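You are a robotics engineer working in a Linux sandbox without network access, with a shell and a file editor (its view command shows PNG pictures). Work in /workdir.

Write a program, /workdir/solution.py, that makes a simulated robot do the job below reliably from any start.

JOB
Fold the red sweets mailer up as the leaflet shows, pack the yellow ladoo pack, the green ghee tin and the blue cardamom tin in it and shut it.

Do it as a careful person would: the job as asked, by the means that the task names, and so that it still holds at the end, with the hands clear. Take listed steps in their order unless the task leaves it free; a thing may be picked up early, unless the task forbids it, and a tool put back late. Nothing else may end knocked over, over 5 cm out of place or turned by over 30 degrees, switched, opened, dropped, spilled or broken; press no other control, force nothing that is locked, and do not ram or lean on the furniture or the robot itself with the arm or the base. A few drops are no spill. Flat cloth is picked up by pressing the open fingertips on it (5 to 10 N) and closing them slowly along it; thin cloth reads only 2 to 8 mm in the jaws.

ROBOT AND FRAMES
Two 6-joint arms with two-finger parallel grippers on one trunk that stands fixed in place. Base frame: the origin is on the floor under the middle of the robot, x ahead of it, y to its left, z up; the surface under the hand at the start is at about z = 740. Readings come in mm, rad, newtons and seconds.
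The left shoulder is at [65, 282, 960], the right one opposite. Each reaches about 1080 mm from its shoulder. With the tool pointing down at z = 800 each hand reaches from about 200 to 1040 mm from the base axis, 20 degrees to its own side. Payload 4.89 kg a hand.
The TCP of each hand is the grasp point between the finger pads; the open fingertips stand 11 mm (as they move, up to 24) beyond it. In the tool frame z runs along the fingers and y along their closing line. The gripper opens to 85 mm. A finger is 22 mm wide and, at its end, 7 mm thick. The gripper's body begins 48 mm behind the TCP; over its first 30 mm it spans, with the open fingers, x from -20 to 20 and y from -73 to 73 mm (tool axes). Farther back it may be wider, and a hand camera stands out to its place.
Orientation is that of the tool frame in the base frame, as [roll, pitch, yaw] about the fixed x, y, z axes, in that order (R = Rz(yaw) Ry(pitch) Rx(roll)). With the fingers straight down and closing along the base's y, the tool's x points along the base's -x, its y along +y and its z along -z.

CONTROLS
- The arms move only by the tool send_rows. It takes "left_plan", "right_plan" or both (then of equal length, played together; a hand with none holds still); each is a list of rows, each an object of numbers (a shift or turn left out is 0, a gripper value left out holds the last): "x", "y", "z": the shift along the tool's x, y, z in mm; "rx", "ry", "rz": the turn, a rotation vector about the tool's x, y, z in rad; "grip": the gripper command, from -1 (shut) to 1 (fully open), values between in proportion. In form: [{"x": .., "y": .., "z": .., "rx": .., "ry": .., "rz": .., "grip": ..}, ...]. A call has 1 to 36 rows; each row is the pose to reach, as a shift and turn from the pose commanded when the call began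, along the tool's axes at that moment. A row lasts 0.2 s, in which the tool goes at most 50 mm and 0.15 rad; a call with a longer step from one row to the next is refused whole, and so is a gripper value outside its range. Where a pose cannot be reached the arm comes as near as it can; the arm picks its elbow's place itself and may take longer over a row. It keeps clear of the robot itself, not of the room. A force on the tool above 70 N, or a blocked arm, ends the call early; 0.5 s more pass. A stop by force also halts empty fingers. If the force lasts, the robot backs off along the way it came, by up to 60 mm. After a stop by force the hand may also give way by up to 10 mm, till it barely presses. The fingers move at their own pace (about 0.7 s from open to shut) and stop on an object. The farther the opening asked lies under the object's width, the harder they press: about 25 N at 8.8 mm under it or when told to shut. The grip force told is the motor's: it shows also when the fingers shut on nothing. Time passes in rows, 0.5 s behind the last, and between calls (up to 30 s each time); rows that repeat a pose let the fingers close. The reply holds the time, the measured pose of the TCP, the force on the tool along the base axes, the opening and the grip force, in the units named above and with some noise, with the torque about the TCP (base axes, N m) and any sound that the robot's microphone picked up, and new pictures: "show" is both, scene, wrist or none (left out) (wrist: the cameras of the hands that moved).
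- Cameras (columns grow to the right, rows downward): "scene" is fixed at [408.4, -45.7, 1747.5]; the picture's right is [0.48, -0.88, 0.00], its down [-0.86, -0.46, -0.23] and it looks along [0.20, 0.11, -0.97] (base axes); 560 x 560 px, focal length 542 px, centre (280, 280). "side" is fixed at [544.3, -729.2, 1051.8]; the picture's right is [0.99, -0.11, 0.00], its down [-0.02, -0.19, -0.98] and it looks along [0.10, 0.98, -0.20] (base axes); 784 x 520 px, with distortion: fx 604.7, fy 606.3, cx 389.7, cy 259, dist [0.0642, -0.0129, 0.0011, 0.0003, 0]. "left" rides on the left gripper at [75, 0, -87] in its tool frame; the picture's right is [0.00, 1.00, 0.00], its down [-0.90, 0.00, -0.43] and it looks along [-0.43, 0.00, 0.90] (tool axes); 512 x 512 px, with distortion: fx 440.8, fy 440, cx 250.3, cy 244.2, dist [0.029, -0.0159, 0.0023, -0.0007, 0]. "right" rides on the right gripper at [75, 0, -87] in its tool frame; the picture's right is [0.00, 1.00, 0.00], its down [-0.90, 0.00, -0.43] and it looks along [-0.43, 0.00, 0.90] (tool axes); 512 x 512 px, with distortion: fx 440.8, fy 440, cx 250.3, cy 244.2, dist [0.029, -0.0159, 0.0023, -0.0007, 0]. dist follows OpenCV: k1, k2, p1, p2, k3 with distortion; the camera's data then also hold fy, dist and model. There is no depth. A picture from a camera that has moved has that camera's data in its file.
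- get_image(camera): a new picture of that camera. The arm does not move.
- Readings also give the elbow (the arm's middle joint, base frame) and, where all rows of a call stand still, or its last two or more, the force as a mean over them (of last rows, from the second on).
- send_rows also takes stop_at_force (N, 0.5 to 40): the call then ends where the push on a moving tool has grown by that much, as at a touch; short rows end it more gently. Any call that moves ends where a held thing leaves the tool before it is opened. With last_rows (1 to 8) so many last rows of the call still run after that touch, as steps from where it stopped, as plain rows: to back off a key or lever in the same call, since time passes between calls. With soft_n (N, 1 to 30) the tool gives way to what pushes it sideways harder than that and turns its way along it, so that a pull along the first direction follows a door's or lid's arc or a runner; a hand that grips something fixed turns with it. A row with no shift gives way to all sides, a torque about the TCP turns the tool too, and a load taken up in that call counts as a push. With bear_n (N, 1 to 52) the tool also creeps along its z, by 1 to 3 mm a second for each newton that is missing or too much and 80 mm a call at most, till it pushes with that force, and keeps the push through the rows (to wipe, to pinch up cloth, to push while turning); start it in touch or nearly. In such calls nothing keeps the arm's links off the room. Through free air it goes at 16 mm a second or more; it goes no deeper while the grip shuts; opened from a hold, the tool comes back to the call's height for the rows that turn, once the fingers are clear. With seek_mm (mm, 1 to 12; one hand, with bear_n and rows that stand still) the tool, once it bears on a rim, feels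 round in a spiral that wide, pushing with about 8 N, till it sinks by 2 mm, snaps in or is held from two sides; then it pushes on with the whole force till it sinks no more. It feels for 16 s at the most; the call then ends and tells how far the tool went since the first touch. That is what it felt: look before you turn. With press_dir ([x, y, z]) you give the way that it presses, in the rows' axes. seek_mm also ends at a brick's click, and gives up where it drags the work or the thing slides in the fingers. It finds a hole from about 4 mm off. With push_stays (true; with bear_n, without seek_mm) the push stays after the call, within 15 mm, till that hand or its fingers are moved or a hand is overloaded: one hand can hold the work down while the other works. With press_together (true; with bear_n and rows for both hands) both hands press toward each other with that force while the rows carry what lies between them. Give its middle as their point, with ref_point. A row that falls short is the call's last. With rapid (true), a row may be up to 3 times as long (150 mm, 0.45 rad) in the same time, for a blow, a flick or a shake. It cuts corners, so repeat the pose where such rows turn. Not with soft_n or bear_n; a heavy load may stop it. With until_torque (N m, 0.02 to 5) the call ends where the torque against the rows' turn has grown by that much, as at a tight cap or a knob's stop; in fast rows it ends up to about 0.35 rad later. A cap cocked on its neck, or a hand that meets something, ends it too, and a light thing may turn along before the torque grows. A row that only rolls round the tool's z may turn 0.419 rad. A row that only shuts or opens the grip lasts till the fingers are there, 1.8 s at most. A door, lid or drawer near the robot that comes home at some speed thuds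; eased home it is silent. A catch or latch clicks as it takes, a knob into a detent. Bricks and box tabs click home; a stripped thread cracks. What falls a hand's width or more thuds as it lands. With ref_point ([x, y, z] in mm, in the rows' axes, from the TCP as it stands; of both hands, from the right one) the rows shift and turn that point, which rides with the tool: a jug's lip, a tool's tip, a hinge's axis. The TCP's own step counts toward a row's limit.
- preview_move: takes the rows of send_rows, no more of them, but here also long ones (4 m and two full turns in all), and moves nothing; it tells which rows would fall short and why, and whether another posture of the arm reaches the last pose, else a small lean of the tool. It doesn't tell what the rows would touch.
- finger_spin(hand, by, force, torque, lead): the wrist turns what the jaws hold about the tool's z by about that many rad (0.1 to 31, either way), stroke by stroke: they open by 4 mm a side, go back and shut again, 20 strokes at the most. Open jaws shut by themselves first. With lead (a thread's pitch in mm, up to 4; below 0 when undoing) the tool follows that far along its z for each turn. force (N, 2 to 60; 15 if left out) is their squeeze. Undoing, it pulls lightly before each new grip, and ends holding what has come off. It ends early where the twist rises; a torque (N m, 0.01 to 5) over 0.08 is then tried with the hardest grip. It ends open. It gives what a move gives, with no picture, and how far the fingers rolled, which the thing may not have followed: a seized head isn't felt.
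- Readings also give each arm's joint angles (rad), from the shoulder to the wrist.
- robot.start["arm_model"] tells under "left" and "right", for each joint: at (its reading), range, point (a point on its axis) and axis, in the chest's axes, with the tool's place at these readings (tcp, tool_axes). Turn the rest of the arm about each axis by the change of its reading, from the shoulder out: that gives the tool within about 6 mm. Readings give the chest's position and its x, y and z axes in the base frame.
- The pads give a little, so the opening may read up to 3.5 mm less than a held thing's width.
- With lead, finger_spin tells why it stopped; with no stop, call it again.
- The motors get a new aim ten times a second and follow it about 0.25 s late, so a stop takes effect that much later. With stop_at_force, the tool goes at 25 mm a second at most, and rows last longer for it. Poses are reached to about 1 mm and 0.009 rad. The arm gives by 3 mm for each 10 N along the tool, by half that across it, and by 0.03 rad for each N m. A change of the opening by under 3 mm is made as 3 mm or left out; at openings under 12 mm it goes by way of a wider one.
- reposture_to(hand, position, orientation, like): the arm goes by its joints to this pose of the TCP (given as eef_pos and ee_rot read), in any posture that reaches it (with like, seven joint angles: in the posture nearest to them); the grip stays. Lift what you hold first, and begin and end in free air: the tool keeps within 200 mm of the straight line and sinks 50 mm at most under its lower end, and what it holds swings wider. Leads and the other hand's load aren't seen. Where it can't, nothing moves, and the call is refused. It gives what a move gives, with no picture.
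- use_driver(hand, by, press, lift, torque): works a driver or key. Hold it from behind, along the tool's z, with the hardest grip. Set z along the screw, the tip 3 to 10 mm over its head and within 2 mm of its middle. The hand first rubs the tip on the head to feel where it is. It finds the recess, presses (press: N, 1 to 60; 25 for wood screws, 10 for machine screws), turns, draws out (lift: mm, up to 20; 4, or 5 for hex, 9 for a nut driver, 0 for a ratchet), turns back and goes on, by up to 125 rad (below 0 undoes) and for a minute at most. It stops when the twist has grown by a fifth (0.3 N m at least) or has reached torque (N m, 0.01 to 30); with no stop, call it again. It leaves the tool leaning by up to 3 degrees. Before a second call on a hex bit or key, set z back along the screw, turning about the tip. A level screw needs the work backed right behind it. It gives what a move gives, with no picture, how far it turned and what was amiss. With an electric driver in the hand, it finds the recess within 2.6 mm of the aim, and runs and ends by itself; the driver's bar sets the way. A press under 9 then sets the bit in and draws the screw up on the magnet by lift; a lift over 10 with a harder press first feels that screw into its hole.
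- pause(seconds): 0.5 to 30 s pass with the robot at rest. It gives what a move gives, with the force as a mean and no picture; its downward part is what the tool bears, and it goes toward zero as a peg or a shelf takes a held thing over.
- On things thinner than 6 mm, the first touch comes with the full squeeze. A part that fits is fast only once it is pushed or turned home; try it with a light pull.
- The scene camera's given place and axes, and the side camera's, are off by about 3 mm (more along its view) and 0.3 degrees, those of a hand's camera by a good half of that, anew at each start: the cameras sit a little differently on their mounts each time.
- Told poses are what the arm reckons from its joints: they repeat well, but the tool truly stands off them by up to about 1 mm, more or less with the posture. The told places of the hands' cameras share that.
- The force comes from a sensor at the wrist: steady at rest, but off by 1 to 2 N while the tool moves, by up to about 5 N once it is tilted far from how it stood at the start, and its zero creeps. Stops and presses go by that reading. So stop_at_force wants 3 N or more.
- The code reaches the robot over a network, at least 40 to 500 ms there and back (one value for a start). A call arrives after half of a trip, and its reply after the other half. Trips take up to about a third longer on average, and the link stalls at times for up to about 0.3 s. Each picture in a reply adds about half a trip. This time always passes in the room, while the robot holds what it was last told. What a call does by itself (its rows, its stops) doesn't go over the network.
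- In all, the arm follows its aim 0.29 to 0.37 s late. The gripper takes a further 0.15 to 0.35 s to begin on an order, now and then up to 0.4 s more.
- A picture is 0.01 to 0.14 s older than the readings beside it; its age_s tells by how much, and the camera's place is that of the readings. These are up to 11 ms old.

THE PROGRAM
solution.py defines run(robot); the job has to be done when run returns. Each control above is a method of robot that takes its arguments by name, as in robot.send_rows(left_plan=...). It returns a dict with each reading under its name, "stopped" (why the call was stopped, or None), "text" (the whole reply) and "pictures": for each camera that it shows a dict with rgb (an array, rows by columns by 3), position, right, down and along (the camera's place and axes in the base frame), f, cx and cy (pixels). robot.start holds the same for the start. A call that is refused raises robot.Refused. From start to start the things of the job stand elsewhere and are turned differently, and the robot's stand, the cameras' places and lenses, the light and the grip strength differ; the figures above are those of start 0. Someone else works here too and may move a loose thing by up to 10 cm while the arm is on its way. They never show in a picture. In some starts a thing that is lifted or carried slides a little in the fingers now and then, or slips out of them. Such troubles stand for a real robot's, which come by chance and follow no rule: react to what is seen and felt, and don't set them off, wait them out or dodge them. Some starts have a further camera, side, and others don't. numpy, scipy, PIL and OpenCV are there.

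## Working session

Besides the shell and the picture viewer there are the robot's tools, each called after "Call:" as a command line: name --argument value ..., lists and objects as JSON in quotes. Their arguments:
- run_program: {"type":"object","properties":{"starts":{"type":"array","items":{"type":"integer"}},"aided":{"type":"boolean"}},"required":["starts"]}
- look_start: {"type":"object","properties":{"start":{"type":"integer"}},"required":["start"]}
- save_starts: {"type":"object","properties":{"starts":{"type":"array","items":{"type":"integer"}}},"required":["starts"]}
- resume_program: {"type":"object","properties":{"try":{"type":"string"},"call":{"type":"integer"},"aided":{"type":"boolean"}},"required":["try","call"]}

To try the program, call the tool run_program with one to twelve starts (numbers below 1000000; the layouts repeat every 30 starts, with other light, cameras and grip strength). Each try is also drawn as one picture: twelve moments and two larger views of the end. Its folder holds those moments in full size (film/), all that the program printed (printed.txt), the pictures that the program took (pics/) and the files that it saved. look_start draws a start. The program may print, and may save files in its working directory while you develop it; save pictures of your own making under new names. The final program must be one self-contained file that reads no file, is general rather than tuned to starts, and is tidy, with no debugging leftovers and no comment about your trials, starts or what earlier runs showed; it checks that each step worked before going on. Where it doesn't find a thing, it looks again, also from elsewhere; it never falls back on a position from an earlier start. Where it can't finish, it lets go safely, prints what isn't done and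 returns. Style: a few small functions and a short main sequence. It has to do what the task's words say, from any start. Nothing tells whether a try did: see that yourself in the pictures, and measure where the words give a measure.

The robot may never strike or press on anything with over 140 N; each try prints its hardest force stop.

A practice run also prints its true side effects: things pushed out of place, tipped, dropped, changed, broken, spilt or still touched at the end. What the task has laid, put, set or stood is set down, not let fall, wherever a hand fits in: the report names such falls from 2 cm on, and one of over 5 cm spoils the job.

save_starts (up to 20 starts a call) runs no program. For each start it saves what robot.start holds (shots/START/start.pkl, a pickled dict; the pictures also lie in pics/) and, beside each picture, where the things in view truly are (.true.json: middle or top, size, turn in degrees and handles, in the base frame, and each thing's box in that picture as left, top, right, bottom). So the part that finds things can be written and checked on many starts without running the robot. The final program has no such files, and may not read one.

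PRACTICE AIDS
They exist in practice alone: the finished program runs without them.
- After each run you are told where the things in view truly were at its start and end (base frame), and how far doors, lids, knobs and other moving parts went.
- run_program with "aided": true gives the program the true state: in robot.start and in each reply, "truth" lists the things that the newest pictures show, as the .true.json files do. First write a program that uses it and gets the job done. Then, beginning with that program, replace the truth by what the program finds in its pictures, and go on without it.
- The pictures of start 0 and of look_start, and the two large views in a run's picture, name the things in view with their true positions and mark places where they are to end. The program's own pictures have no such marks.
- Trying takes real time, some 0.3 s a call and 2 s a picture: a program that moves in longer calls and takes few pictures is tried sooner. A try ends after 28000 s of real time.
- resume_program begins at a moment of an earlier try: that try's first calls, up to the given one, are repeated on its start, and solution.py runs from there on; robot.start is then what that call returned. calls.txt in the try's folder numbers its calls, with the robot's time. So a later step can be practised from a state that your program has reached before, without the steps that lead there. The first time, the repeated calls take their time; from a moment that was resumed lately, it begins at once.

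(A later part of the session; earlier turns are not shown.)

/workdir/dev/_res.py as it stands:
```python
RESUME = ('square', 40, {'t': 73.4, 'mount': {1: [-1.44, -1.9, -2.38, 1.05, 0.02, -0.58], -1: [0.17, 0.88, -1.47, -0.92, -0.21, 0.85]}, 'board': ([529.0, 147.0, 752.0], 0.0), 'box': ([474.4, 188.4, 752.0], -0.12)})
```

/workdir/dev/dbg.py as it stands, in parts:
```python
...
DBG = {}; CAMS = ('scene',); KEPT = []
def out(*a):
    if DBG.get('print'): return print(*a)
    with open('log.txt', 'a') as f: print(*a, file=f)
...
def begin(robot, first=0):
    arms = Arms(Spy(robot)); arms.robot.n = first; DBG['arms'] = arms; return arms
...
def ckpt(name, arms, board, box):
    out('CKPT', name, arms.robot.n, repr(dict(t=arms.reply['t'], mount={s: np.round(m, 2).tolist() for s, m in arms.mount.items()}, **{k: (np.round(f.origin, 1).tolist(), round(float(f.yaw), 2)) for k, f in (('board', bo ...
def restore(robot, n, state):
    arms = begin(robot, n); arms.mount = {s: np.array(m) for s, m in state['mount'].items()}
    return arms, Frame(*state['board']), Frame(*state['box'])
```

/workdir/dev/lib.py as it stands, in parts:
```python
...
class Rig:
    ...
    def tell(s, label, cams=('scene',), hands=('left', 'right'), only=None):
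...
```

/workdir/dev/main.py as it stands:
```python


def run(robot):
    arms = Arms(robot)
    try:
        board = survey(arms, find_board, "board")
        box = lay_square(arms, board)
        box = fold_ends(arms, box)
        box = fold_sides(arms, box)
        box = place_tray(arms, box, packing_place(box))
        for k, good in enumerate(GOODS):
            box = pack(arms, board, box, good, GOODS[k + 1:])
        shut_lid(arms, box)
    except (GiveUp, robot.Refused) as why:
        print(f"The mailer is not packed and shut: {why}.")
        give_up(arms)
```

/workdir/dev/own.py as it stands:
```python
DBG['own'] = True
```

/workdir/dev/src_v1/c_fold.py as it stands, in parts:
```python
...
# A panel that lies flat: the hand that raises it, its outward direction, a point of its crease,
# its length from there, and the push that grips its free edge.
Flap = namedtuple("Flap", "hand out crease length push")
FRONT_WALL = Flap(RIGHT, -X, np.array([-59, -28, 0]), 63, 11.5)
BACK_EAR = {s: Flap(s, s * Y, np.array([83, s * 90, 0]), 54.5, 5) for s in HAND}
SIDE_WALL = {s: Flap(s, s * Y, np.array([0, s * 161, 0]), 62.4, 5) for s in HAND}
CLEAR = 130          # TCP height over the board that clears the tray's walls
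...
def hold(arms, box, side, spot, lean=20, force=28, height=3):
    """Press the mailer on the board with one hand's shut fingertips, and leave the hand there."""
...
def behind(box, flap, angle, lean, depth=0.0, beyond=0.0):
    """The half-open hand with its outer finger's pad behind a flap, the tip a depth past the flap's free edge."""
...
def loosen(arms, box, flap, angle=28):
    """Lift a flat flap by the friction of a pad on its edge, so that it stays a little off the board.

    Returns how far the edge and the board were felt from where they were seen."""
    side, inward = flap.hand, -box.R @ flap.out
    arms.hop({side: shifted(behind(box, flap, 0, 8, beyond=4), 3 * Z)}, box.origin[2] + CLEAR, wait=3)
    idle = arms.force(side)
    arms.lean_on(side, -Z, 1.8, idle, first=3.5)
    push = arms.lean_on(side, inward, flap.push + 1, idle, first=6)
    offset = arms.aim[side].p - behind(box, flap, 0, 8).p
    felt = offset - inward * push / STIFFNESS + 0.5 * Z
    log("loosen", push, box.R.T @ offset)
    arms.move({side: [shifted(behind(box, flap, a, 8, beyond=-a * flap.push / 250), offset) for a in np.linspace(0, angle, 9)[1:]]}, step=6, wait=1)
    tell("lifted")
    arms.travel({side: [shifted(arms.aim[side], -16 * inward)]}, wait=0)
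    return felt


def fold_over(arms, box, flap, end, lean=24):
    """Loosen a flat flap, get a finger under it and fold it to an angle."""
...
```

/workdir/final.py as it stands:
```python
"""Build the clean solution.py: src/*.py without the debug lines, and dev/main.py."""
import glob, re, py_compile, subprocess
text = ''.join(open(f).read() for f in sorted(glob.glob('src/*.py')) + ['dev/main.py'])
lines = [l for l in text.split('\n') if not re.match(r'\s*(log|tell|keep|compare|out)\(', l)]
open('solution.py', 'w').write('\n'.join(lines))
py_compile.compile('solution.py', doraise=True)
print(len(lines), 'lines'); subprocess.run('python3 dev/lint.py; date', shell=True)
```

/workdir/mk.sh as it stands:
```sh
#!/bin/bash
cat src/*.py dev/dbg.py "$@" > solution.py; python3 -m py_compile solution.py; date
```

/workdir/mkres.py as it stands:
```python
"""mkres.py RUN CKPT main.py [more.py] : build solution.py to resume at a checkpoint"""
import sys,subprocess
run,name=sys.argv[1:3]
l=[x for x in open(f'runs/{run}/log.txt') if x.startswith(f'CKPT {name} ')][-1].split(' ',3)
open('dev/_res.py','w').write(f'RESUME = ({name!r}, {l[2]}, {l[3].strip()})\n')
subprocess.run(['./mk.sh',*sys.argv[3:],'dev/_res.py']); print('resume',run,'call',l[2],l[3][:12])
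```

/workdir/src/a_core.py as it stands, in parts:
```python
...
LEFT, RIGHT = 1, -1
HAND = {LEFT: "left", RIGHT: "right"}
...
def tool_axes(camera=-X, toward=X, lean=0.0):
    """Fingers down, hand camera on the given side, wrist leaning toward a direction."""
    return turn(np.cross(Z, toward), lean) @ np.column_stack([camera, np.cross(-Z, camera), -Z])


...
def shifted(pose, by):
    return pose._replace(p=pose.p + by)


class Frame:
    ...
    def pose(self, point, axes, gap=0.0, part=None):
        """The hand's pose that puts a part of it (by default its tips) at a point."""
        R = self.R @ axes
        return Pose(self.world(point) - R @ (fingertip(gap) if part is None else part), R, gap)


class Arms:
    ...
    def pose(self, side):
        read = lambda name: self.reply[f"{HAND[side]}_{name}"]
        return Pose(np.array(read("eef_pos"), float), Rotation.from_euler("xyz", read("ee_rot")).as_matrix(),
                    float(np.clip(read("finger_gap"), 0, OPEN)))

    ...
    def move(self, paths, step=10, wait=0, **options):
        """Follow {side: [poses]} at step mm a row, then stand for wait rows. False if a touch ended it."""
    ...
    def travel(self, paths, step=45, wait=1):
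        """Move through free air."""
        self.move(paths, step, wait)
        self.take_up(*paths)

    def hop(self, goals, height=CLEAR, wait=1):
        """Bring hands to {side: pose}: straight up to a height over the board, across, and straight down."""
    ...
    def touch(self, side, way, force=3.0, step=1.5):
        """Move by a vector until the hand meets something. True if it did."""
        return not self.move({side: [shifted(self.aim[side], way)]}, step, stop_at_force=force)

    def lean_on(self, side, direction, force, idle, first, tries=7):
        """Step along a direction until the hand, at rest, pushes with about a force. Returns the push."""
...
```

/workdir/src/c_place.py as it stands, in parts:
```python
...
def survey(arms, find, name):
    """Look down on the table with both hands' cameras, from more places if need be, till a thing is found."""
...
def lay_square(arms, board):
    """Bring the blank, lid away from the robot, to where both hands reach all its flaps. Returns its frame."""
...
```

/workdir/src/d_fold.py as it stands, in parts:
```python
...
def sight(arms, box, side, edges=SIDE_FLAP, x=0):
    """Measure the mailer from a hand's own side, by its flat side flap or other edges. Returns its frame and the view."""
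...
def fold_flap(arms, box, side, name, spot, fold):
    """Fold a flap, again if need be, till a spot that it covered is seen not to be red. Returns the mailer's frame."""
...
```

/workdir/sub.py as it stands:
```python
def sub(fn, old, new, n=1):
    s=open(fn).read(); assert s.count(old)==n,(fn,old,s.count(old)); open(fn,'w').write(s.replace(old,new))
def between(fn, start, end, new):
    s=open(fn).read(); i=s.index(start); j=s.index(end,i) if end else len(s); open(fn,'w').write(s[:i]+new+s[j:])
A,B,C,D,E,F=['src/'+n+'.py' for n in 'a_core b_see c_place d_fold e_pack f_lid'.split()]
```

```bash
cd /workdir && cut -c1-150 runs/082_start153/log.txt | paste - - | tr -s ' ' | cut -c1-220
```

```text
 fit 97.4 [41.9, 33.1]	 [47] Frame((474.3,188.4,752),-0.09) error 0.3 -0.6 -0.1
 loosen 12.7 [6.2, -0.7, -1.8]	[55] 0: M[474,189,753] y-90.0 t0 | L[-2,-3,38] R[-12,-3,4]
[57] 2: M[474,189,753] y-90.0 t0 | L[-2,-3,38] R[-11,-1,0]	 L [35.7 25.8 28. ] R [-101.3 -28.6 24.6] [384.0, 189.0, 754.0]
[59] 4: M[474,189,753] y-90.0 t0 fw=2.0 | L[-2,-2,37] R[-12,-1,0]	 L [35.9 25.9 28. ] R [-101.1 -28.6 26.5] [384.0, 189.0, 755.0]
[61] 6: M[475,189,753] y-90.0 t0 fw=4.4 | L[-1,-2,37] R[-11,-1,0]	 L [36. 25.9 28. ] R [-100.7 -28.9 28.8] [384.0, 189.0, 756.0]
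[63] 8: M[475,189,753] y-90.0 t0 fw=6.2 | L[-1,-3,37] R[-9,0,-1]	 L [36.1 25.9 28. ] R [-100.4 -29.1 31.2] [385.0, 189.0, 757.0]
[65] 10: M[475,189,753] y-90.0 t0 fw=8.0 | L[-1,-3,37] R[-10,0,-1]	 L [36.1 25.9 27.9] R [-99.8 -29.1 33.1] [385.0, 189.0, 758.0]
[67] 12: M[475,189,753] y-90.0 t0 fw=9.9 | L[0,-2,37] R[-11,-2,0]	 L [36.2 25.9 27.9] R [-99.4 -29.1 35. ] [385.0, 189.0, 759.0]
[69] 14: M[475,189,753] y-90.0 t0 fw=11.8 | L[0,-3,37] R[-11,-2,0]	 L [36.2 25.9 27.9] R [-98.9 -29.2 37. ] [385.0, 189.0, 760.0]
[71] 16: M[475,189,753] y-90.0 t0 fw=13.8 | L[0,-2,37] R[-11,-2,0]	 L [36.3 26. 27.9] R [-98.3 -29.2 39.2] [386.0, 189.0, 761.0]
[73] 18: M[475,189,753] y-90.0 t0 fw=15.7 | L[0,-2,37] R[-11,-2,-1]	 L [36.4 26. 27.9] R [-97.6 -29.2 41.6] [386.0, 189.0, 762.0]
[75] 20: M[475,189,753] y-90.0 t0 fw=17.8 | L[0,-2,37] R[-11,-1,0]	 L [36.4 26. 27.9] R [-96.7 -29.3 43.8] [387.0, 189.0, 763.0]
[77] 22: M[475,189,753] y-90.0 t0 fw=20.1 | L[0,-2,37] R[-11,-1,0]	 L [36.5 26. 27.9] R [-95.9 -29.3 45.8] [387.0, 189.0, 764.0]
[79] 24: M[475,189,753] y-90.0 t0 fw=22.5 | L[1,-2,37] R[-11,-2,1]	 L [36.5 26. 27.9] R [-94.9 -29.2 48.4] [388.0, 189.0, 765.0]
[81] 26: M[475,189,753] y-90.0 t0 fw=23.9 | L[1,-2,37] R[-10,-4,1]	 L [36.6 26. 27.9] R [-94.2 -28.9 50. ] [388.0, 189.0, 766.0]
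[83] 28: M[476,189,753] y-90.0 t0 fw=25.8 | L[1,-2,37] R[-11,-2,1]	 L [36.6 26.1 27.9] R [-93.3 -29. 51.7] [388.0, 189.0, 767.0]
```

```bash
cd /workdir && cat > dev/m10.py <<'EOF'


RESUME = None
VARIANTS = [(35, 38, 8), (35, 38, 24), (35, 28, 8), (-10, 38, 8)] * 3


def trial(arms, box, flap, rows, angle=24.5):
    side, inward = flap.hand, -box.R @ flap.out
    arms.hop({side: shifted(behind(box, flap, 0, 8, beyond=4), 3 * Z)}, wait=3)
    idle = arms.force(side)
    arms.lean_on(side, -Z, 1.8, idle, first=3.5)
    push = arms.lean_on(side, inward, flap.push + 1, idle, first=6)
    offset = arms.aim[side].p - behind(box, flap, 0, 8).p
    arc = [shifted(behind(box, flap, a, 8, beyond=-a * flap.push / 250), offset) for a in np.linspace(0, angle, rows * 7 // 8 + 1)]
    n = arms.robot.n
    arms.move({side: arc[1:]}, step=6, wait=1)
    stops = arms.robot.n - n > 1
    tell(f'push {push:.1f} stop={stops}', ('scene',))
    if not stops:
        arms.move({side: [shifted(behind(box, flap, a, 8, beyond=-a * flap.push / 250), offset) for a in np.linspace(angle, 0, 20)]}, step=6, wait=2)
    arms.travel({side: [shifted(arms.aim[side], -16 * inward)]}, wait=0)
    # flatten it again
    arms.hop({side: box.pose((-105, -28, 25), tool_axes(-Y))}, 60)
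    arms.touch(side, -30 * Z, 6, step=4)


def run(robot):
    arms, board, box = restore(robot, *RESUME[1:]); DBG['digits'] = 1
    try:
        for x, force, rows in VARIANTS:
            out('VARIANT', x, force, rows)
            hold(arms, box, LEFT, (x, 14), 28, force)
            box, _ = sight(arms, box, RIGHT)
            trial(arms, box, FRONT_WALL, rows)
    except GiveUp as why:
        out('gave up', why)
EOF
python3 mkres.py 081_start153 square dev/m10.py
```

```text
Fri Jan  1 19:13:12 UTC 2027
resume 081_start153 call 40 {'t': 73.4, 
```

Call:
resume_program --try "081_start153" --call 40 --aided true

```text
start 153: the program ran to its end; ended at 117 s after 21 calls; force stops 1, the hardest at 70 N; side effects: mailer is still touched; mailer front is still touched; picture: runs/083_start153/film.png
truly, at the start (base frame, mm): red sweets mailer middle [445.0, 250.0, 753.0], turned -107.0 degrees; yellow ladoo pack middle [559.0, -184.0, 770.0], turned -87.0 degrees; red sweets mailer inside top [449.0, 249.0, 755.0], turned -107.0 degrees; green ghee tin middle [590.0, -48.0, 770.0], turned -143.0 degrees; blue cardamom tin middle [351.0, -177.0, 767.0], turned -26.0 degrees; red sweets mailer left back ear middle [564.0, 335.0, 753.0], turned to 0.0 degrees (shut 90.0, open 0.0); red sweets mailer left inner wall middle [502.0, 436.0, 753.0], turned to -0.0 degrees (shut 90.0, open 0.0); red sweets mailer left wall top middle [492.0, 403.0, 753.0], turned to -0.0 degrees (shut 90.0, open 0.0); red sweets mailer left lid wing middle [648.0, 298.0, 753.0], turned to 0.0 degrees (shut 90.0, open 0.0); red sweets mailer left outer wall middle [482.0, 370.0, 753.0], turned to 0.0 degrees (shut 90.0, open 0.0); red sweets mailer back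 wall middle [532.0, 223.0, 753.0], turned to -0.0 degrees (shut 90.0, open 0.0); red sweets mailer left front ear middle [394.0, 387.0, 753.0], turned to -0.0 degrees (shut 90.0, open 0.0); red sweets mailer lid middle [617.0, 198.0, 753.0], turned to 0.0 degrees (shut 90.0, open 0.0); teal t-shirt middle [878.0, 490.0, 775.0], its own corners (two of the hem, then the upper outer ends) [[797.0, 495.0, 742.0], [873.0, 513.0, 741.0], [894.0, 392.0, 741.0], [817.0, 563.0, 743.0]], the middle of its top edge [970.0, 437.0, 742.0], 17% lying open; red sweets mailer tuck flap middle [698.0, 173.0, 753.0], turned to 0.0 degrees (shut 90.0, open 0.0); pale packing board middle [524.0, 150.0, 746.0], turned -90.0 degrees
truly, at the end (base frame, mm): red sweets mailer middle [475.0, 189.0, 753.0], turned -90.0 degrees; yellow ladoo pack middle [559.0, -184.0, 770.0], turned -87.0 degrees; red sweets mailer inside top [479.0, 189.0, 755.0], turned -90.0 degrees; green ghee tin middle [622.0, -88.0, 770.0], turned -143.0 degrees; blue cardamom tin middle [351.0, -177.0, 767.0], turned -26.0 degrees; red sweets mailer front wall middle [385.0, 188.0, 754.0], turned to 0.9 degrees (shut 90.0, open 0.0); red sweets mailer back wall middle [566.0, 189.0, 753.0], turned to -0.0 degrees (shut 90.0, open 0.0); pale packing board middle [524.0, 150.0, 746.0], turned -90.0 degrees; red sweets mailer right front ear middle [387.0, 72.0, 754.0], turned to 0.0 degrees (shut 90.0, open 0.0); red sweets mailer left outer wall middle [475.0, 314.0, 754.0], turned to 0.0 degrees (shut 90.0, open 0.0); red sweets mailer left back ear middle [564.0, 305.0, 754.0], turned to 0.1 degrees (shut 90.0, open 0.0); red sweets mailer left wall top middle [475.0, 349.0, 754.0], turned to 0.0 degrees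 (shut 90.0, open 0.0); red sweets mailer right outer wall middle [476.0, 64.0, 753.0], turned to 0.0 degrees (shut 90.0, open 0.0); red sweets mailer left front ear middle [386.0, 305.0, 754.0], turned to 0.0 degrees (shut 90.0, open 0.0); red sweets mailer lid middle [655.0, 190.0, 754.0], turned to 0.1 degrees (shut 90.0, open 0.0); red sweets mailer right back ear middle [565.0, 73.0, 754.0], turned to 0.0 degrees (shut 90.0, open 0.0)
truly, parts that move: red sweets mailer left back ear turns from 90 (shut) to 0 (open) degrees: 0 at the start, 0 to 0.1 on the way, 0.1 at the end; red sweets mailer left inner wall turns from 90 (shut) to 0 (open) degrees: -0 at the start, -0 to -0 on the way, 0 at the end; red sweets mailer left wall top turns from 90 (shut) to 0 (open) degrees: -0 at the start, -0 to -0 on the way, 0 at the end; red sweets mailer left lid wing turns from 90 (shut) to 0 (open) degrees: 0 at the start, 0 to 0 on the way, 0 at the end; red sweets mailer left outer wall turns from 90 (shut) to 0 (open) degrees: 0 at the start, 0 to 0 on the way, 0 at the end; red sweets mailer back wall turns from 90 (shut) to 0 (open) degrees: -0 at the start, -0 to -0 on the way, -0 at the end; red sweets mailer left front ear turns from 90 (shut) to 0 (open) degrees: -0 at the start, -0 to -0 on the way, 0 at the end; red sweets mailer lid turns from 90 (shut) to 0 (open) degrees: 0 at the start, 0 to 0.1 on the way, 0.1 at the end
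```

```bash
cd /workdir && grep -E "VARIANT|push |gave|msg" runs/083_start153/log.txt | sed 's/the force on the tool passed its limit at//; s/(the readings.*//' | tr '\n' ' ' | sed 's/VARIANT/\n/g' | cut -c1-200
```

```text
 35 38 8 [56] push 13.0 stop=False: M[475,189,753] y-90.0 t0 fw=22.3 | L[-2,1,38] R[-12,-4,1] 
 35 38 24    msg[61]: stopped in row 9 (left hand):  70 N  gave up a hand was stopped on its way (stopped in row 9 (left hand):  70 N  
```

```bash
cd /workdir && sed -i 's/    arms.touch(side, -30 \* Z, 6, step=4)/&\n    retire(arms, box, LEFT, RIGHT)/' dev/m10.py && python3 mkres.py 081_start153 square dev/m10.py
```

```text
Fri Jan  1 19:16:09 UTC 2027
resume 081_start153 call 40 {'t': 73.4, 
```

Call:
resume_program --try "081_start153" --call 40 --aided true

```text
start 153: the program ran to its end; ended at 620 s after 279 calls; force stops 1, the hardest at 70 N; side effects: none; picture: runs/084_start153/film.png
truly, at the start (base frame, mm): red sweets mailer middle [445.0, 250.0, 753.0], turned -107.0 degrees; yellow ladoo pack middle [559.0, -184.0, 770.0], turned -87.0 degrees; red sweets mailer inside top [449.0, 249.0, 755.0], turned -107.0 degrees; green ghee tin middle [590.0, -48.0, 770.0], turned -143.0 degrees; blue cardamom tin middle [351.0, -177.0, 767.0], turned -26.0 degrees; red sweets mailer left back ear middle [564.0, 335.0, 753.0], turned to 0.0 degrees (shut 90.0, open 0.0); red sweets mailer left inner wall middle [502.0, 436.0, 753.0], turned to -0.0 degrees (shut 90.0, open 0.0); red sweets mailer left wall top middle [492.0, 403.0, 753.0], turned to -0.0 degrees (shut 90.0, open 0.0); red sweets mailer left lid wing middle [648.0, 298.0, 753.0], turned to 0.0 degrees (shut 90.0, open 0.0); red sweets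 mailer left outer wall middle [482.0, 370.0, 753.0], turned to 0.0 degrees (shut 90.0, open 0.0); red sweets mailer back wall middle [532.0, 223.0, 753.0], turned to -0.0 degrees (shut 90.0, open 0.0); red sweets mailer left front ear middle [394.0, 387.0, 753.0], turned to -0.0 degrees (shut 90.0, open 0.0); red sweets mailer lid middle [617.0, 198.0, 753.0], turned to 0.0 degrees (shut 90.0, open 0.0); teal t-shirt middle [878.0, 490.0, 775.0], its own corners (two of the hem, then the upper outer ends) [[797.0, 495.0, 742.0], [873.0, 513.0, 741.0], [894.0, 392.0, 741.0], [817.0, 563.0, 743.0]], the middle of its top edge [970.0, 437.0, 742.0], 17% lying open; red sweets mailer tuck flap middle [698.0, 173.0, 753.0], turned to 0.0 degrees (shut 90.0, open 0.0); pale packing board middle [524.0, 150.0, 746.0], turned -90.0 degrees
truly, at the end (base frame, mm): red sweets mailer middle [480.0, 193.0, 753.0], turned -88.0 degrees; yellow ladoo pack middle [560.0, -184.0, 770.0], turned -87.0 degrees; red sweets mailer inside top [484.0, 194.0, 755.0], turned -88.0 degrees; green ghee tin middle [623.0, -87.0, 770.0], turned -143.0 degrees; blue cardamom tin middle [352.0, -177.0, 767.0], turned -26.0 degrees; red sweets mailer left inner wall middle [472.0, 387.0, 754.0], turned to -0.0 degrees (shut 90.0, open 0.0); red sweets mailer left wall top middle [473.0, 353.0, 754.0], turned to -0.0 degrees (shut 90.0, open 0.0); red sweets mailer right inner wall middle [488.0, -1.0, 754.0], turned to -0.0 degrees (shut 90.0, open 0.0); red sweets mailer right wall top middle [487.0, 34.0, 754.0], turned to 0.0 degrees (shut 90.0, open 0.0); red sweets mailer left outer wall middle [475.0, 318.0, 754.0], turned to 0.0 degrees (shut 90.0, open 0.0); red sweets mailer right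 outer wall middle [485.0, 68.0, 754.0], turned to 0.0 degrees (shut 90.0, open 0.0); red sweets mailer left front ear middle [386.0, 306.0, 757.0], turned to 0.0 degrees (shut 90.0, open 0.0); red sweets mailer left back ear middle [564.0, 313.0, 754.0], turned to 0.1 degrees (shut 90.0, open 0.0); red sweets mailer right front ear middle [396.0, 74.0, 757.0], turned to 0.0 degrees (shut 90.0, open 0.0); red sweets mailer right back ear middle [574.0, 81.0, 754.0], turned to 0.0 degrees (shut 90.0, open 0.0); pale packing board middle [527.0, 151.0, 746.0], turned -90.0 degrees
truly, parts that move: red sweets mailer left back ear turns from 90 (shut) to 0 (open) degrees: 0 at the start, 0 to 0.1 on the way, 0.1 at the end; red sweets mailer left inner wall turns from 90 (shut) to 0 (open) degrees: -0 at the start, -0 to -0 on the way, -0 at the end; red sweets mailer left wall top turns from 90 (shut) to 0 (open) degrees: -0 at the start, -0 to -0 on the way, -0 at the end; red sweets mailer left lid wing turns from 90 (shut) to 0 (open) degrees: 0 at the start, 0 to 0 on the way, 0 at the end; red sweets mailer left outer wall turns from 90 (shut) to 0 (open) degrees: 0 at the start, 0 to 0.1 on the way, 0 at the end; red sweets mailer back wall turns from 90 (shut) to 0 (open) degrees: -0 at the start, -0 to 0.2 on the way, 0.2 at the end; red sweets mailer left front ear turns from 90 (shut) to 0 (open) degrees: -0 at the start, -0 to -0 on the way, 0 at the end; red sweets mailer lid turns from 90 (shut) to 0 (open) degrees: 0 at the start, 0 to 0.2 on the way, 0.2 at the end
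```

```bash
cd /workdir && grep -E "VARIANT|push |gave|msg" runs/084_start153/log.txt | sed 's/the force on the tool passed its limit at//; s/(the readings.*//' | tr '\n' ' ' | sed 's/VARIANT/\n/g' | cut -c1-200
```

```text
 35 38 8    msg[56]: stopped in row 4 (left hand):  70 N  [59] push 12.5 stop=True: M[477,189,753] y-89.0 t0  | L[-10,1,36] R[0,-1,0] 
 35 38 24 [81] push 12.5 stop=False: M[478,189,753] y-89.0 t0 fw=22.9 | L[-2,0,36] R[-11,-3,1] 
 35 28 8 [105] push 11.7 stop=False: M[478,189,753] y-89.0 t0 fw=28.7 | L[0,-2,29] R[-9,-2,0] 
 -10 38 8 [129] push 12.2 stop=False: M[478,190,753] y-89.0 t0 fw=30.2 | L[-2,0,37] R[-6,-3,0] 
 35 38 8 [152] push 13.1 stop=False: M[478,190,753] y-89.0 t0 fw=31.6 | L[-2,-2,38] R[-7,-1,0] 
 35 38 24 [174] push 11.8 stop=False: M[478,191,753] y-89.0 t0 fw=30.5 | L[-2,-1,37] R[-7,-1,-1] 
 35 28 8 [198] push 13.2 stop=False: M[479,192,753] y-88.0 t0 fw=31.0 | L[-1,1,27] R[-6,-1,-1] 
 -10 38 8 [219] push 12.2 stop=False: M[479,192,753] y-88.0 t0 fw=30.8 | L[-1,-2,38] R[-6,-2,-1] 
 35 38 8 [240] push 12.3 stop=False: M[479,192,753] y-88.0 t0 fw=31.4 | L[-2,1,38] R[-7,-2,0] 
 35 38 24 [264] push 13.3 stop=False: M[480,192,753] y-88.0 t0 fw=31.4 | L[-2,0,38] R[-6,-2,-1] 
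 35 28 8 [289] push 11.6 stop=False: M[480,193,753] y-88.0 t0 fw=31.6 | L[0,1,27] R[-6,-2,-1] 
 -10 38 8 [314] push 12.7 stop=False: M[480,193,753] y-88.0 t0 fw=30.8 | L[-2,1,38] R[-8,-2,0] 
```

```bash
cd /workdir && cat > p_.py <<'EOF'
from sub import *
sub(D, '''# its length from there, and the push that grips its free edge.
Flap = namedtuple("Flap", "hand out crease length push")
FRONT_WALL = Flap(RIGHT, -X, np.array([-59, -28, 0]), 63, 11.5)
BACK_EAR = {s: Flap(s, s * Y, np.array([83, s * 90, 0]), 54.5, 5) for s in HAND}
SIDE_WALL = {s: Flap(s, s * Y, np.array([0, s * 161, 0]), 62.4, 5) for s in HAND}''',
'''# its length from there, the push that grips its free edge, and the step at which that edge is lifted.
Flap = namedtuple("Flap", "hand out crease length push step")
FRONT_WALL = Flap(RIGHT, -X, np.array([-59, -28, 0]), 63, 11.5, 1.2)
BACK_EAR = {s: Flap(s, s * Y, np.array([83, s * 90, 0]), 54.5, 5, 6) for s in HAND}
SIDE_WALL = {s: Flap(s, s * Y, np.array([0, s * 161, 0]), 62.4, 5, 6) for s in HAND}''')
sub(D, '''    arms.move({side: [shifted(behind(box, flap, a, 8, beyond=-a * flap.push / 250), offset) for a in np.linspace(0, angle, 9)[1:]]}, step=6, wait=1)
''', '''    lift = [shifted(behind(box, flap, a, 8, beyond=-a * flap.push / 250), offset) for a in np.linspace(0, angle, 9)[1:]]
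    arms.move({side: lift}, flap.step, wait=1)
''')
EOF
python3 p_.py; cat > dev/m9.py <<'EOF'


def run(robot):
    arms = begin(robot)
    try:
        board = survey(arms, find_board, "board")
        box = lay_square(arms, board); ckpt('square', arms, board, box)
        hold(arms, box, LEFT, (35, 14), 28, 38)
        box, _ = sight(arms, box, RIGHT)
        box = fold_flap(arms, box, RIGHT, "front wall", (-107, -45, 3), lambda box, n: fold_over(arms, box, FRONT_WALL, 142, n))
    except GiveUp as why:
        print("not done:", why); tell('gave up'); out('GAVE UP', why)
    raise SystemExit
EOF
./mk.sh dev/m9.py dev/own.py
```

```text
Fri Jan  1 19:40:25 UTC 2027
```

Call:
run_program --starts '[153,153,153,102,113,120,175]' --aided true

```text
start 153: the program ran to its end; ended at 127 s after 65 calls; force stops 0; side effects: mailer is still touched; picture: runs/085_start153/film.png
truly, at the start (base frame, mm): red sweets mailer middle [445.0, 250.0, 753.0], turned -107.0 degrees; yellow ladoo pack middle [559.0, -184.0, 770.0], turned -87.0 degrees; red sweets mailer inside top [449.0, 249.0, 755.0], turned -107.0 degrees; green ghee tin middle [590.0, -48.0, 770.0], turned -143.0 degrees; blue cardamom tin middle [351.0, -177.0, 767.0], turned -26.0 degrees; red sweets mailer left back ear middle [564.0, 335.0, 753.0], turned to 0.0 degrees (shut 90.0, open 0.0); red sweets mailer left inner wall middle [502.0, 436.0, 753.0], turned to -0.0 degrees (shut 90.0, open 0.0); red sweets mailer left wall top middle [492.0, 403.0, 753.0], turned to -0.0 degrees (shut 90.0, open 0.0); red sweets mailer left lid wing middle [648.0, 298.0, 753.0], turned to 0.0 degrees (shut 90.0, open 0.0); red sweets mailer left outer wall middle [482.0, 370.0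, 753.0], turned to 0.0 degrees (shut 90.0, open 0.0); red sweets mailer back wall middle [532.0, 223.0, 753.0], turned to -0.0 degrees (shut 90.0, open 0.0); red sweets mailer left front ear middle [394.0, 387.0, 753.0], turned to -0.0 degrees (shut 90.0, open 0.0); red sweets mailer lid middle [617.0, 198.0, 753.0], turned to 0.0 degrees (shut 90.0, open 0.0); teal t-shirt middle [878.0, 490.0, 775.0], its own corners (two of the hem, then the upper outer ends) [[797.0, 495.0, 742.0], [873.0, 513.0, 741.0], [894.0, 392.0, 741.0], [817.0, 563.0, 743.0]], the middle of its top edge [970.0, 437.0, 742.0], 17% lying open; red sweets mailer tuck flap middle [698.0, 173.0, 753.0], turned to 0.0 degrees (shut 90.0, open 0.0); pale packing board middle [524.0, 150.0, 746.0], turned -90.0 degrees
truly, at the end (base frame, mm): red sweets mailer middle [476.0, 189.0, 753.0], turned -90.0 degrees; yellow ladoo pack middle [559.0, -184.0, 770.0], turned -87.0 degrees; red sweets mailer inside top [480.0, 189.0, 755.0], turned -90.0 degrees; green ghee tin middle [622.0, -86.0, 770.0], turned -143.0 degrees; blue cardamom tin middle [351.0, -177.0, 767.0], turned -26.0 degrees; red sweets mailer back wall middle [566.0, 190.0, 753.0], turned to 0.0 degrees (shut 90.0, open 0.0); pale packing board middle [524.0, 150.0, 746.0], turned -90.0 degrees; red sweets mailer front wall middle [407.0, 189.0, 783.0], turned to 71.3 degrees (shut 90.0, open 0.0); red sweets mailer left back ear middle [564.0, 306.0, 753.0], turned to 0.0 degrees (shut 90.0, open 0.0); red sweets mailer left outer wall middle [475.0, 314.0, 753.0], turned to 0.0 degrees (shut 90.0, open 0.0); red sweets mailer left front ear middle [406.0, 305.0, 782.0], turned to -1.0 degrees (shut 90.0, open 0.0); red sweets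 mailer left wall top middle [475.0, 349.0, 753.0], turned to 0.0 degrees (shut 90.0, open 0.0); red sweets mailer lid middle [655.0, 190.0, 753.0], turned to -0.0 degrees (shut 90.0, open 0.0); red sweets mailer right back ear middle [566.0, 73.0, 753.0], turned to 0.0 degrees (shut 90.0, open 0.0); red sweets mailer right outer wall middle [476.0, 64.0, 753.0], turned to -0.0 degrees (shut 90.0, open 0.0); red sweets mailer left lid wing middle [655.0, 296.0, 753.0], turned to 0.0 degrees (shut 90.0, open 0.0)
truly, parts that move: red sweets mailer left back ear turns from 90 (shut) to 0 (open) degrees: 0 at the start, 0 to 0 on the way, 0 at the end; red sweets mailer left inner wall turns from 90 (shut) to 0 (open) degrees: -0 at the start, -0 to -0 on the way, 0 at the end; red sweets mailer left wall top turns from 90 (shut) to 0 (open) degrees: -0 at the start, -0 to -0 on the way, 0 at the end; red sweets mailer left lid wing turns from 90 (shut) to 0 (open) degrees: 0 at the start, 0 to 0 on the way, 0 at the end; red sweets mailer left outer wall turns from 90 (shut) to 0 (open) degrees: 0 at the start, 0 to 0 on the way, 0 at the end; red sweets mailer back wall turns from 90 (shut) to 0 (open) degrees: -0 at the start, -0 to -0 on the way, 0 at the end; red sweets mailer left front ear turns from 90 (shut) to 0 (open) degrees: -0 at the start, -5.4 to -0 on the way, -1 at the end; red sweets mailer lid turns from 90 (shut) to 0 (open) degrees: 0 at the start, 0 to 0 on the way, -0 at the end

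start 102: the program ran to its end; ended at 170 s after 77 calls; force stops 0; side effects: mailer is still touched; picture: runs/085_start102/film.png
truly, at the start (base frame, mm): red sweets mailer middle [441.0, 225.0, 753.0], turned -90.0 degrees; yellow ladoo pack middle [513.0, -209.0, 767.0], turned 41.0 degrees; red sweets mailer inside top [445.0, 225.0, 755.0], turned -90.0 degrees; green ghee tin middle [542.0, -9.0, 770.0], turned 4.0 degrees; blue cardamom tin middle [381.0, -73.0, 767.0], turned -95.0 degrees; red sweets mailer left back ear middle [530.0, 341.0, 753.0], turned to 0.0 degrees (shut 90.0, open 0.0); red sweets mailer left outer wall middle [441.0, 350.0, 753.0], turned to 0.0 degrees (shut 90.0, open 0.0); red sweets mailer left wall top middle [441.0, 385.0, 753.0], turned to -0.0 degrees (shut 90.0, open 0.0); red sweets mailer left inner wall middle [441.0, 419.0, 753.0], turned to -0.0 degrees (shut 90.0, open 0.0); red sweets mailer left lid wing middle [621.0, 330.0, 753.0], turned to 0.0 degrees (shut 90.0, open 0.0); red sweets mailer back wall middle [532.0, 225.0, 753.0], turned to -0.0 degrees (shut 90.0, open 0.0); red sweets mailer left front ear middle [352.0, 341.0, 753.0], turned to -0.0 degrees (shut 90.0, open 0.0); red sweets mailer lid middle [620.0, 225.0, 753.0], turned to 0.0 degrees (shut 90.0, open 0.0); red sweets mailer right inner wall middle [441.0, 31.0, 753.0], turned to -0.0 degrees (shut 90.0, open 0.0); red sweets mailer front wall middle [351.0, 225.0, 753.0], turned to 0.0 degrees (shut 90.0, open 0.0); pale packing board middle [524.0, 150.0, 746.0], turned -90.0 degrees
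truly, at the end (base frame, mm): red sweets mailer middle [471.0, 185.0, 753.0], turned -90.0 degrees; yellow ladoo pack middle [513.0, -209.0, 767.0], turned 41.0 degrees; red sweets mailer inside top [475.0, 185.0, 755.0], turned -90.0 degrees; green ghee tin middle [567.0, -105.0, 770.0], turned 3.0 degrees; blue cardamom tin middle [367.0, -86.0, 767.0], turned -97.0 degrees; red sweets mailer back wall middle [562.0, 186.0, 754.0], turned to 0.0 degrees (shut 90.0, open 0.0); pale packing board middle [524.0, 150.0, 746.0], turned -90.0 degrees; red sweets mailer front wall middle [402.0, 185.0, 783.0], turned to 71.8 degrees (shut 90.0, open 0.0); red sweets mailer left outer wall middle [470.0, 310.0, 753.0], turned to 0.0 degrees (shut 90.0, open 0.0); red sweets mailer left back ear middle [559.0, 302.0, 754.0], turned to 0.0 degrees (shut 90.0, open 0.0); red sweets mailer left front ear middle [401.0, 301.0, 782.0], turned to -0.9 degrees (shut 90.0, open 0.0); red sweets mailer left wall top middle [470.0, 345.0, 754.0], turned to -0.0 degrees (shut 90.0, open 0.0); red sweets mailer lid middle [650.0, 186.0, 754.0], turned to 0.0 degrees (shut 90.0, open 0.0); red sweets mailer right back ear middle [561.0, 70.0, 754.0], turned to 0.0 degrees (shut 90.0, open 0.0); red sweets mailer right outer wall middle [472.0, 60.0, 753.0], turned to -0.0 degrees (shut 90.0, open 0.0); red sweets mailer left lid wing middle [650.0, 292.0, 754.0], turned to 0.0 degrees (shut 90.0, open 0.0)
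truly, parts that move: red sweets mailer left back ear turns from 90 (shut) to 0 (open) degrees: 0 at the start, 0 to 0 on the way, 0 at the end; red sweets mailer left outer wall turns from 90 (shut) to 0 (open) degrees: 0 at the start, 0 to 0 on the way, 0 at the end; red sweets mailer left wall top turns from 90 (shut) to 0 (open) degrees: -0 at the start, -0 to -0 on the way, -0 at the end; red sweets mailer left inner wall turns from 90 (shut) to 0 (open) degrees: -0 at the start, -0 to -0 on the way, 0 at the end; red sweets mailer left lid wing turns from 90 (shut) to 0 (open) degrees: 0 at the start, 0 to 0 on the way, 0 at the end; red sweets mailer back wall turns from 90 (shut) to 0 (open) degrees: -0 at the start, -0 to -0 on the way, 0 at the end; red sweets mailer left front ear turns from 90 (shut) to 0 (open) degrees: -0 at the start, -5.5 to -0 on the way, -0.9 at the end; red sweets mailer lid turns from 90 (shut) to 0 (open) degrees: 0 at the start, 0 to 0 on the way, 0 at the end

start 113: the program ran to its end; ended at 87 s after 51 calls; force stops 0; side effects: mailer is still touched; picture: runs/085_start113/film.png
truly, at the start (base frame, mm): red sweets mailer middle [601.0, 151.0, 753.0], turned -90.0 degrees; yellow ladoo pack middle [666.0, -247.0, 770.0], turned -115.0 degrees; red sweets mailer inside top [605.0, 151.0, 755.0], turned -90.0 degrees; green ghee tin middle [812.0, -226.0, 770.0], turned -20.0 degrees; blue cardamom tin middle [791.0, -152.0, 767.0], turned -4.0 degrees; red sweets mailer front wall middle [510.0, 151.0, 753.0], turned to 0.0 degrees (shut 90.0, open 0.0); red sweets mailer left front ear middle [511.0, 267.0, 753.0], turned to -0.0 degrees (shut 90.0, open 0.0); red sweets mailer left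 outer wall middle [600.0, 276.0, 753.0], turned to 0.0 degrees (shut 90.0, open 0.0); red sweets mailer left wall top middle [600.0, 311.0, 753.0], turned to -0.0 degrees (shut 90.0, open 0.0); red sweets mailer left inner wall middle [600.0, 346.0, 753.0], turned to -0.0 degrees (shut 90.0, open 0.0); red sweets mailer right front ear middle [512.0, 35.0, 753.0], turned to -0.0 degrees (shut 90.0, open 0.0); red sweets mailer back wall middle [691.0, 152.0, 753.0], turned to -0.0 degrees (shut 90.0, open 0.0); red sweets mailer left back ear middle [690.0, 268.0, 753.0], turned to 0.0 degrees (shut 90.0, open 0.0); red sweets mailer right outer wall middle [601.0, 26.0, 753.0], turned to 0.0 degrees (shut 90.0, open 0.0); pale packing board middle [684.0, 77.0, 746.0], turned -90.0 degrees; red sweets mailer right wall top middle [601.0, -9.0, 753.0], turned to -0.0 degrees (shut 90.0, open 0.0)
truly, at the end (base frame, mm): red sweets mailer middle [606.0, 154.0, 753.0], turned -82.0 degrees; yellow ladoo pack middle [666.0, -247.0, 770.0], turned -115.0 degrees; red sweets mailer inside top [610.0, 154.0, 755.0], turned -82.0 degrees; green ghee tin middle [812.0, -226.0, 770.0], turned -20.0 degrees; blue cardamom tin middle [792.0, -152.0, 767.0], turned -4.0 degrees; red sweets mailer back wall middle [696.0, 166.0, 753.0], turned to 0.0 degrees (shut 90.0, open 0.0); red sweets mailer front wall middle [537.0, 145.0, 783.0], turned to 70.5 degrees (shut 90.0, open 0.0); red sweets mailer left outer wall middle [589.0, 278.0, 753.0], turned to 0.0 degrees (shut 90.0, open 0.0); red sweets mailer left back ear middle [678.0, 281.0, 754.0], turned to 0.0 degrees (shut 90.0, open 0.0); pale packing board middle [684.0, 77.0, 746.0], turned -90.0 degrees; red sweets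 mailer left front ear middle [521.0, 260.0, 782.0], turned to -1.0 degrees (shut 90.0, open 0.0); red sweets mailer left wall top middle [584.0, 312.0, 753.0], turned to 0.0 degrees (shut 90.0, open 0.0); red sweets mailer lid middle [784.0, 178.0, 753.0], turned to -0.0 degrees (shut 90.0, open 0.0); red sweets mailer right back ear middle [710.0, 51.0, 753.0], turned to 0.0 degrees (shut 90.0, open 0.0); red sweets mailer right outer wall middle [622.0, 30.0, 753.0], turned to 0.0 degrees (shut 90.0, open 0.0); red sweets mailer left lid wing middle [770.0, 282.0, 753.0], turned to 0.0 degrees (shut 90.0, open 0.0)
truly, parts that move: red sweets mailer front wall turns from 90 (shut) to 0 (open) degrees: 0 at the start, 0 to 137.3 on the way, 70.5 at the end; red sweets mailer left front ear turns from 90 (shut) to 0 (open) degrees: -0 at the start, -4.9 to -0 on the way, -1 at the end; red sweets mailer left outer wall turns from 90 (shut) to 0 (open) degrees: 0 at the start, 0 to 0 on the way, 0 at the end; red sweets mailer left wall top turns from 90 (shut) to 0 (open) degrees: -0 at the start, -0 to -0 on the way, 0 at the end; red sweets mailer left inner wall turns from 90 (shut) to 0 (open) degrees: -0 at the start, -0 to -0 on the way, 0 at the end; red sweets mailer right front ear turns from 90 (shut) to 0 (open) degrees: -0 at the start, -4.9 to -0 on the way, -1 at the end; red sweets mailer back wall turns from 90 (shut) to 0 (open) degrees: -0 at the start, -0 to -0 on the way, 0 at the end; red sweets mailer left back ear turns from 90 (shut) to 0 (open) degrees: 0 at the start, 0 to 0 on the way, 0 at the end

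start 120: the program ran to its end; ended at 139 s after 64 calls; force stops 0; side effects: mailer is still touched; picture: runs/085_start120/film.png
truly, at the start (base frame, mm): red sweets mailer middle [600.0, 219.0, 753.0], turned -89.0 degrees; yellow ladoo pack middle [768.0, -110.0, 770.0], turned 34.0 degrees; red sweets mailer inside top [604.0, 219.0, 755.0], turned -89.0 degrees; green ghee tin middle [697.0, 12.0, 770.0], turned 160.0 degrees; blue cardamom tin middle [580.0, -134.0, 767.0], turned -45.0 degrees; red sweets mailer left back ear middle [687.0, 336.0, 753.0], turned to 0.0 degrees (shut 90.0, open 0.0); red sweets mailer left outer wall middle [597.0, 344.0, 753.0], turned to 0.0 degrees (shut 90.0, open 0.0); red sweets mailer back wall middle [690.0, 220.0, 753.0], turned to -0.0 degrees (shut 90.0, open 0.0); red sweets mailer left wall top middle [597.0, 378.0, 753.0], turned to -0.0 degrees (shut 90.0, open 0.0); red sweets mailer left inner wall middle [596.0, 413.0, 753.0], turned to -0.0 degrees (shut 90.0, open 0.0); red sweets mailer left front ear middle [508.0, 333.0, 753.0], turned to -0.0 degrees (shut 90.0, open 0.0); red sweets mailer left lid wing middle [778.0, 327.0, 753.0], turned to 0.0 degrees (shut 90.0, open 0.0); red sweets mailer front wall middle [509.0, 217.0, 753.0], turned to 0.0 degrees (shut 90.0, open 0.0); red sweets mailer lid middle [779.0, 222.0, 753.0], turned to 0.0 degrees (shut 90.0, open 0.0); pale packing board middle [684.0, 145.0, 746.0], turned -89.0 degrees; red sweets mailer right back ear middle [691.0, 104.0, 753.0], turned to 0.0 degrees (shut 90.0, open 0.0)
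truly, at the end (base frame, mm): red sweets mailer middle [603.0, 223.0, 753.0], turned -82.0 degrees; yellow ladoo pack middle [768.0, -110.0, 770.0], turned 34.0 degrees; red sweets mailer inside top [607.0, 224.0, 755.0], turned -82.0 degrees; green ghee tin middle [798.0, -7.0, 770.0], turned 161.0 degrees; blue cardamom tin middle [580.0, -134.0, 767.0], turned -45.0 degrees; red sweets mailer back wall middle [693.0, 235.0, 753.0], turned to 0.0 degrees (shut 90.0, open 0.0); red sweets mailer front wall middle [535.0, 214.0, 783.0], turned to 71.8 degrees (shut 90.0, open 0.0); red sweets mailer left outer wall middle [587.0, 347.0, 753.0], turned to 0.0 degrees (shut 90.0, open 0.0); red sweets mailer left back ear middle [676.0, 350.0, 753.0], turned to 0.0 degrees (shut 90.0, open 0.0); pale packing board middle [684.0, 145.0, 746.0], turned -89.0 degrees; red sweets mailer left front ear middle [520.0, 330.0, 782.0], turned to -1.0 degrees (shut 90.0, open 0.0); red sweets mailer left wall top middle [582.0, 382.0, 753.0], turned to 0.0 degrees (shut 90.0, open 0.0); red sweets mailer lid middle [781.0, 247.0, 753.0], turned to -0.0 degrees (shut 90.0, open 0.0); red sweets mailer right back ear middle [707.0, 120.0, 753.0], turned to 0.0 degrees (shut 90.0, open 0.0); red sweets mailer right outer wall middle [620.0, 99.0, 753.0], turned to 0.0 degrees (shut 90.0, open 0.0); red sweets mailer left lid wing middle [768.0, 352.0, 753.0], turned to 0.0 degrees (shut 90.0, open 0.0)
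truly, parts that move: red sweets mailer left back ear turns from 90 (shut) to 0 (open) degrees: 0 at the start, 0 to 0 on the way, 0 at the end; red sweets mailer left outer wall turns from 90 (shut) to 0 (open) degrees: 0 at the start, 0 to 0 on the way, 0 at the end; red sweets mailer back wall turns from 90 (shut) to 0 (open) degrees: -0 at the start, -0 to -0 on the way, 0 at the end; red sweets mailer left wall top turns from 90 (shut) to 0 (open) degrees: -0 at the start, -0 to -0 on the way, 0 at the end; red sweets mailer left inner wall turns from 90 (shut) to 0 (open) degrees: -0 at the start, -0 to -0 on the way, 0 at the end; red sweets mailer left front ear turns from 90 (shut) to 0 (open) degrees: -0 at the start, -5 to -0 on the way, -1 at the end; red sweets mailer left lid wing turns from 90 (shut) to 0 (open) degrees: 0 at the start, 0 to 0 on the way, 0 at the end; red sweets mailer front wall turns from 90 (shut) to 0 (open) degrees: 0 at the start, 0 to 137.3 on the way, 71.8 at the end

start 175: the program ran to its end; ended at 120 s after 68 calls; force stops 0; side effects: mailer is still touched; picture: runs/085_start175/film.png
truly, at the start (base frame, mm): red sweets mailer middle [425.0, 196.0, 753.0], turned -90.0 degrees; yellow ladoo pack middle [633.0, -75.0, 770.0], turned -118.0 degrees; red sweets mailer inside top [429.0, 196.0, 755.0], turned -90.0 degrees; green ghee tin middle [513.0, -193.0, 764.0], turned -117.0 degrees; blue cardamom tin middle [391.0, -162.0, 767.0], turned 63.0 degrees; red sweets mailer left lid wing middle [604.0, 302.0, 753.0], turned to 0.0 degrees (shut 90.0, open 0.0); red sweets mailer tuck flap middle [689.0, 197.0, 753.0], turned to 0.0 degrees (shut 90.0, open 0.0); red sweets mailer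 left back ear middle [513.0, 312.0, 753.0], turned to 0.0 degrees (shut 90.0, open 0.0); red sweets mailer lid middle [604.0, 196.0, 753.0], turned to 0.0 degrees (shut 90.0, open 0.0); teal t-shirt middle [878.0, 490.0, 775.0], its own corners (two of the hem, then the upper outer ends) [[797.0, 495.0, 742.0], [873.0, 513.0, 741.0], [894.0, 392.0, 741.0], [817.0, 563.0, 743.0]], the middle of its top edge [970.0, 437.0, 742.0], 17% lying open; red sweets mailer back wall middle [515.0, 196.0, 753.0], turned to -0.0 degrees (shut 90.0, open 0.0); pale packing board middle [534.0, 163.0, 746.0], turned -90.0 degrees; red sweets mailer left wall top middle [424.0, 355.0, 753.0], turned to -0.0 degrees (shut 90.0, open 0.0); red sweets mailer left outer wall middle [424.0, 321.0, 753.0], turned to 0.0 degrees (shut 90.0, open 0.0); red sweets mailer left inner wall middle [424.0, 390.0, 753.0], turned to -0.0 degrees (shut 90.0, open 0.0); red sweets mailer right lid wing middle [605.0, 91.0, 753.0], turned to 0.0 degrees (shut 90.0, open 0.0)
truly, at the end (base frame, mm): red sweets mailer middle [474.0, 191.0, 753.0], turned -88.0 degrees; yellow ladoo pack middle [642.0, -99.0, 770.0], turned 179.0 degrees; red sweets mailer inside top [478.0, 191.0, 755.0], turned -88.0 degrees; green ghee tin middle [513.0, -193.0, 764.0], turned -118.0 degrees; blue cardamom tin middle [391.0, -162.0, 767.0], turned 63.0 degrees; red sweets mailer back wall middle [565.0, 194.0, 753.0], turned to 0.0 degrees (shut 90.0, open 0.0); pale packing board middle [535.0, 163.0, 746.0], turned -90.0 degrees; red sweets mailer front wall middle [405.0, 189.0, 783.0], turned to 70.6 degrees (shut 90.0, open 0.0); red sweets mailer left outer wall middle [470.0, 316.0, 754.0], turned to 0.0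 degrees (shut 90.0, open 0.0); red sweets mailer left back ear middle [560.0, 310.0, 754.0], turned to 0.2 degrees (shut 90.0, open 0.0); red sweets mailer left front ear middle [401.0, 305.0, 782.0], turned to -1.0 degrees (shut 90.0, open 0.0); red sweets mailer left wall top middle [469.0, 351.0, 754.0], turned to 0.0 degrees (shut 90.0, open 0.0); red sweets mailer lid middle [654.0, 197.0, 753.0], turned to -0.0 degrees (shut 90.0, open 0.0); red sweets mailer right back ear middle [567.0, 78.0, 754.0], turned to 0.0 degrees (shut 90.0, open 0.0); red sweets mailer right outer wall middle [478.0, 66.0, 754.0], turned to 0.0 degrees (shut 90.0, open 0.0); red sweets mailer left lid wing middle [651.0, 302.0, 753.0], turned to 0.0 degrees (shut 90.0, open 0.0)
truly, parts that move: red sweets mailer left lid wing turns from 90 (shut) to 0 (open) degrees: 0 at the start, 0 to 0 on the way, 0 at the end; red sweets mailer tuck flap turns from 90 (shut) to 0 (open) degrees: 0 at the start, 0 to 0 on the way, 0 at the end; red sweets mailer left back ear turns from 90 (shut) to 0 (open) degrees: 0 at the start, 0 to 0.2 on the way, 0.2 at the end; red sweets mailer lid turns from 90 (shut) to 0 (open) degrees: 0 at the start, 0 to 0 on the way, -0 at the end; red sweets mailer back wall turns from 90 (shut) to 0 (open) degrees: -0 at the start, -0 to -0 on the way, 0 at the end; red sweets mailer left wall top turns from 90 (shut) to 0 (open) degrees: -0 at the start, -0 to -0 on the way, 0 at the end; red sweets mailer left outer wall turns from 90 (shut) to 0 (open) degrees: 0 at the start, 0 to 0.1 on the way, 0 at the end; red sweets mailer left inner wall turns from 90 (shut) to 0 (open) degrees: -0 at the start, -0 to -0 on the way, 0 at the end
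```

```bash
cd /workdir && python3 final.py; for d in runs/085_*; do echo $d; sed -n '/CKPT square/,$p' $d/log.txt | grep -E "loosen|msg|lifted|fw=" | sed 's/the force on the tool passed its limit at//; s/(the readings.*//' | cut -c1-100 | tr '\n' ' ' | tr -s ' '; echo; done
```

```text
unused top: set()
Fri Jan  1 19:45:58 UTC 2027
1092 lines
runs/085_start102
 loosen 11.9 [7.0, -1.4, -0.4] [69] lifted: | L[0,1,38] R[-11,-2,2] [77] sees M[471,185,753] y-90.0 t0 fw=72 
runs/085_start113
 loosen 13.0 [6.3, -0.5, 0.7] [43] lifted: | L[0,2,37] R[-12,-3,1] [51] sees M[606,154,753] y-82.0 t0 fw=70 
runs/085_start120
 loosen 12.0 [6.4, -0.2, -1.1] [56] lifted: | L[2,-1,37] R[-12,-3,1] [64] sees M[603,223,753] y-82.0 t0 fw=72 
runs/085_start153
 loosen 13.1 [6.1, 0.6, -1.0] [57] lifted: | L[-1,-1,38] R[-11,-2,1] [65] sees M[476,189,753] y-90.0 t0 fw=71 
runs/085_start175
 loosen 11.9 [7.9, -0.0, -0.1] [60] lifted: | L[0,1,36] R[-10,-1,0] [68] sees M[474,191,753] y-88.0 t0 fw=71 
```

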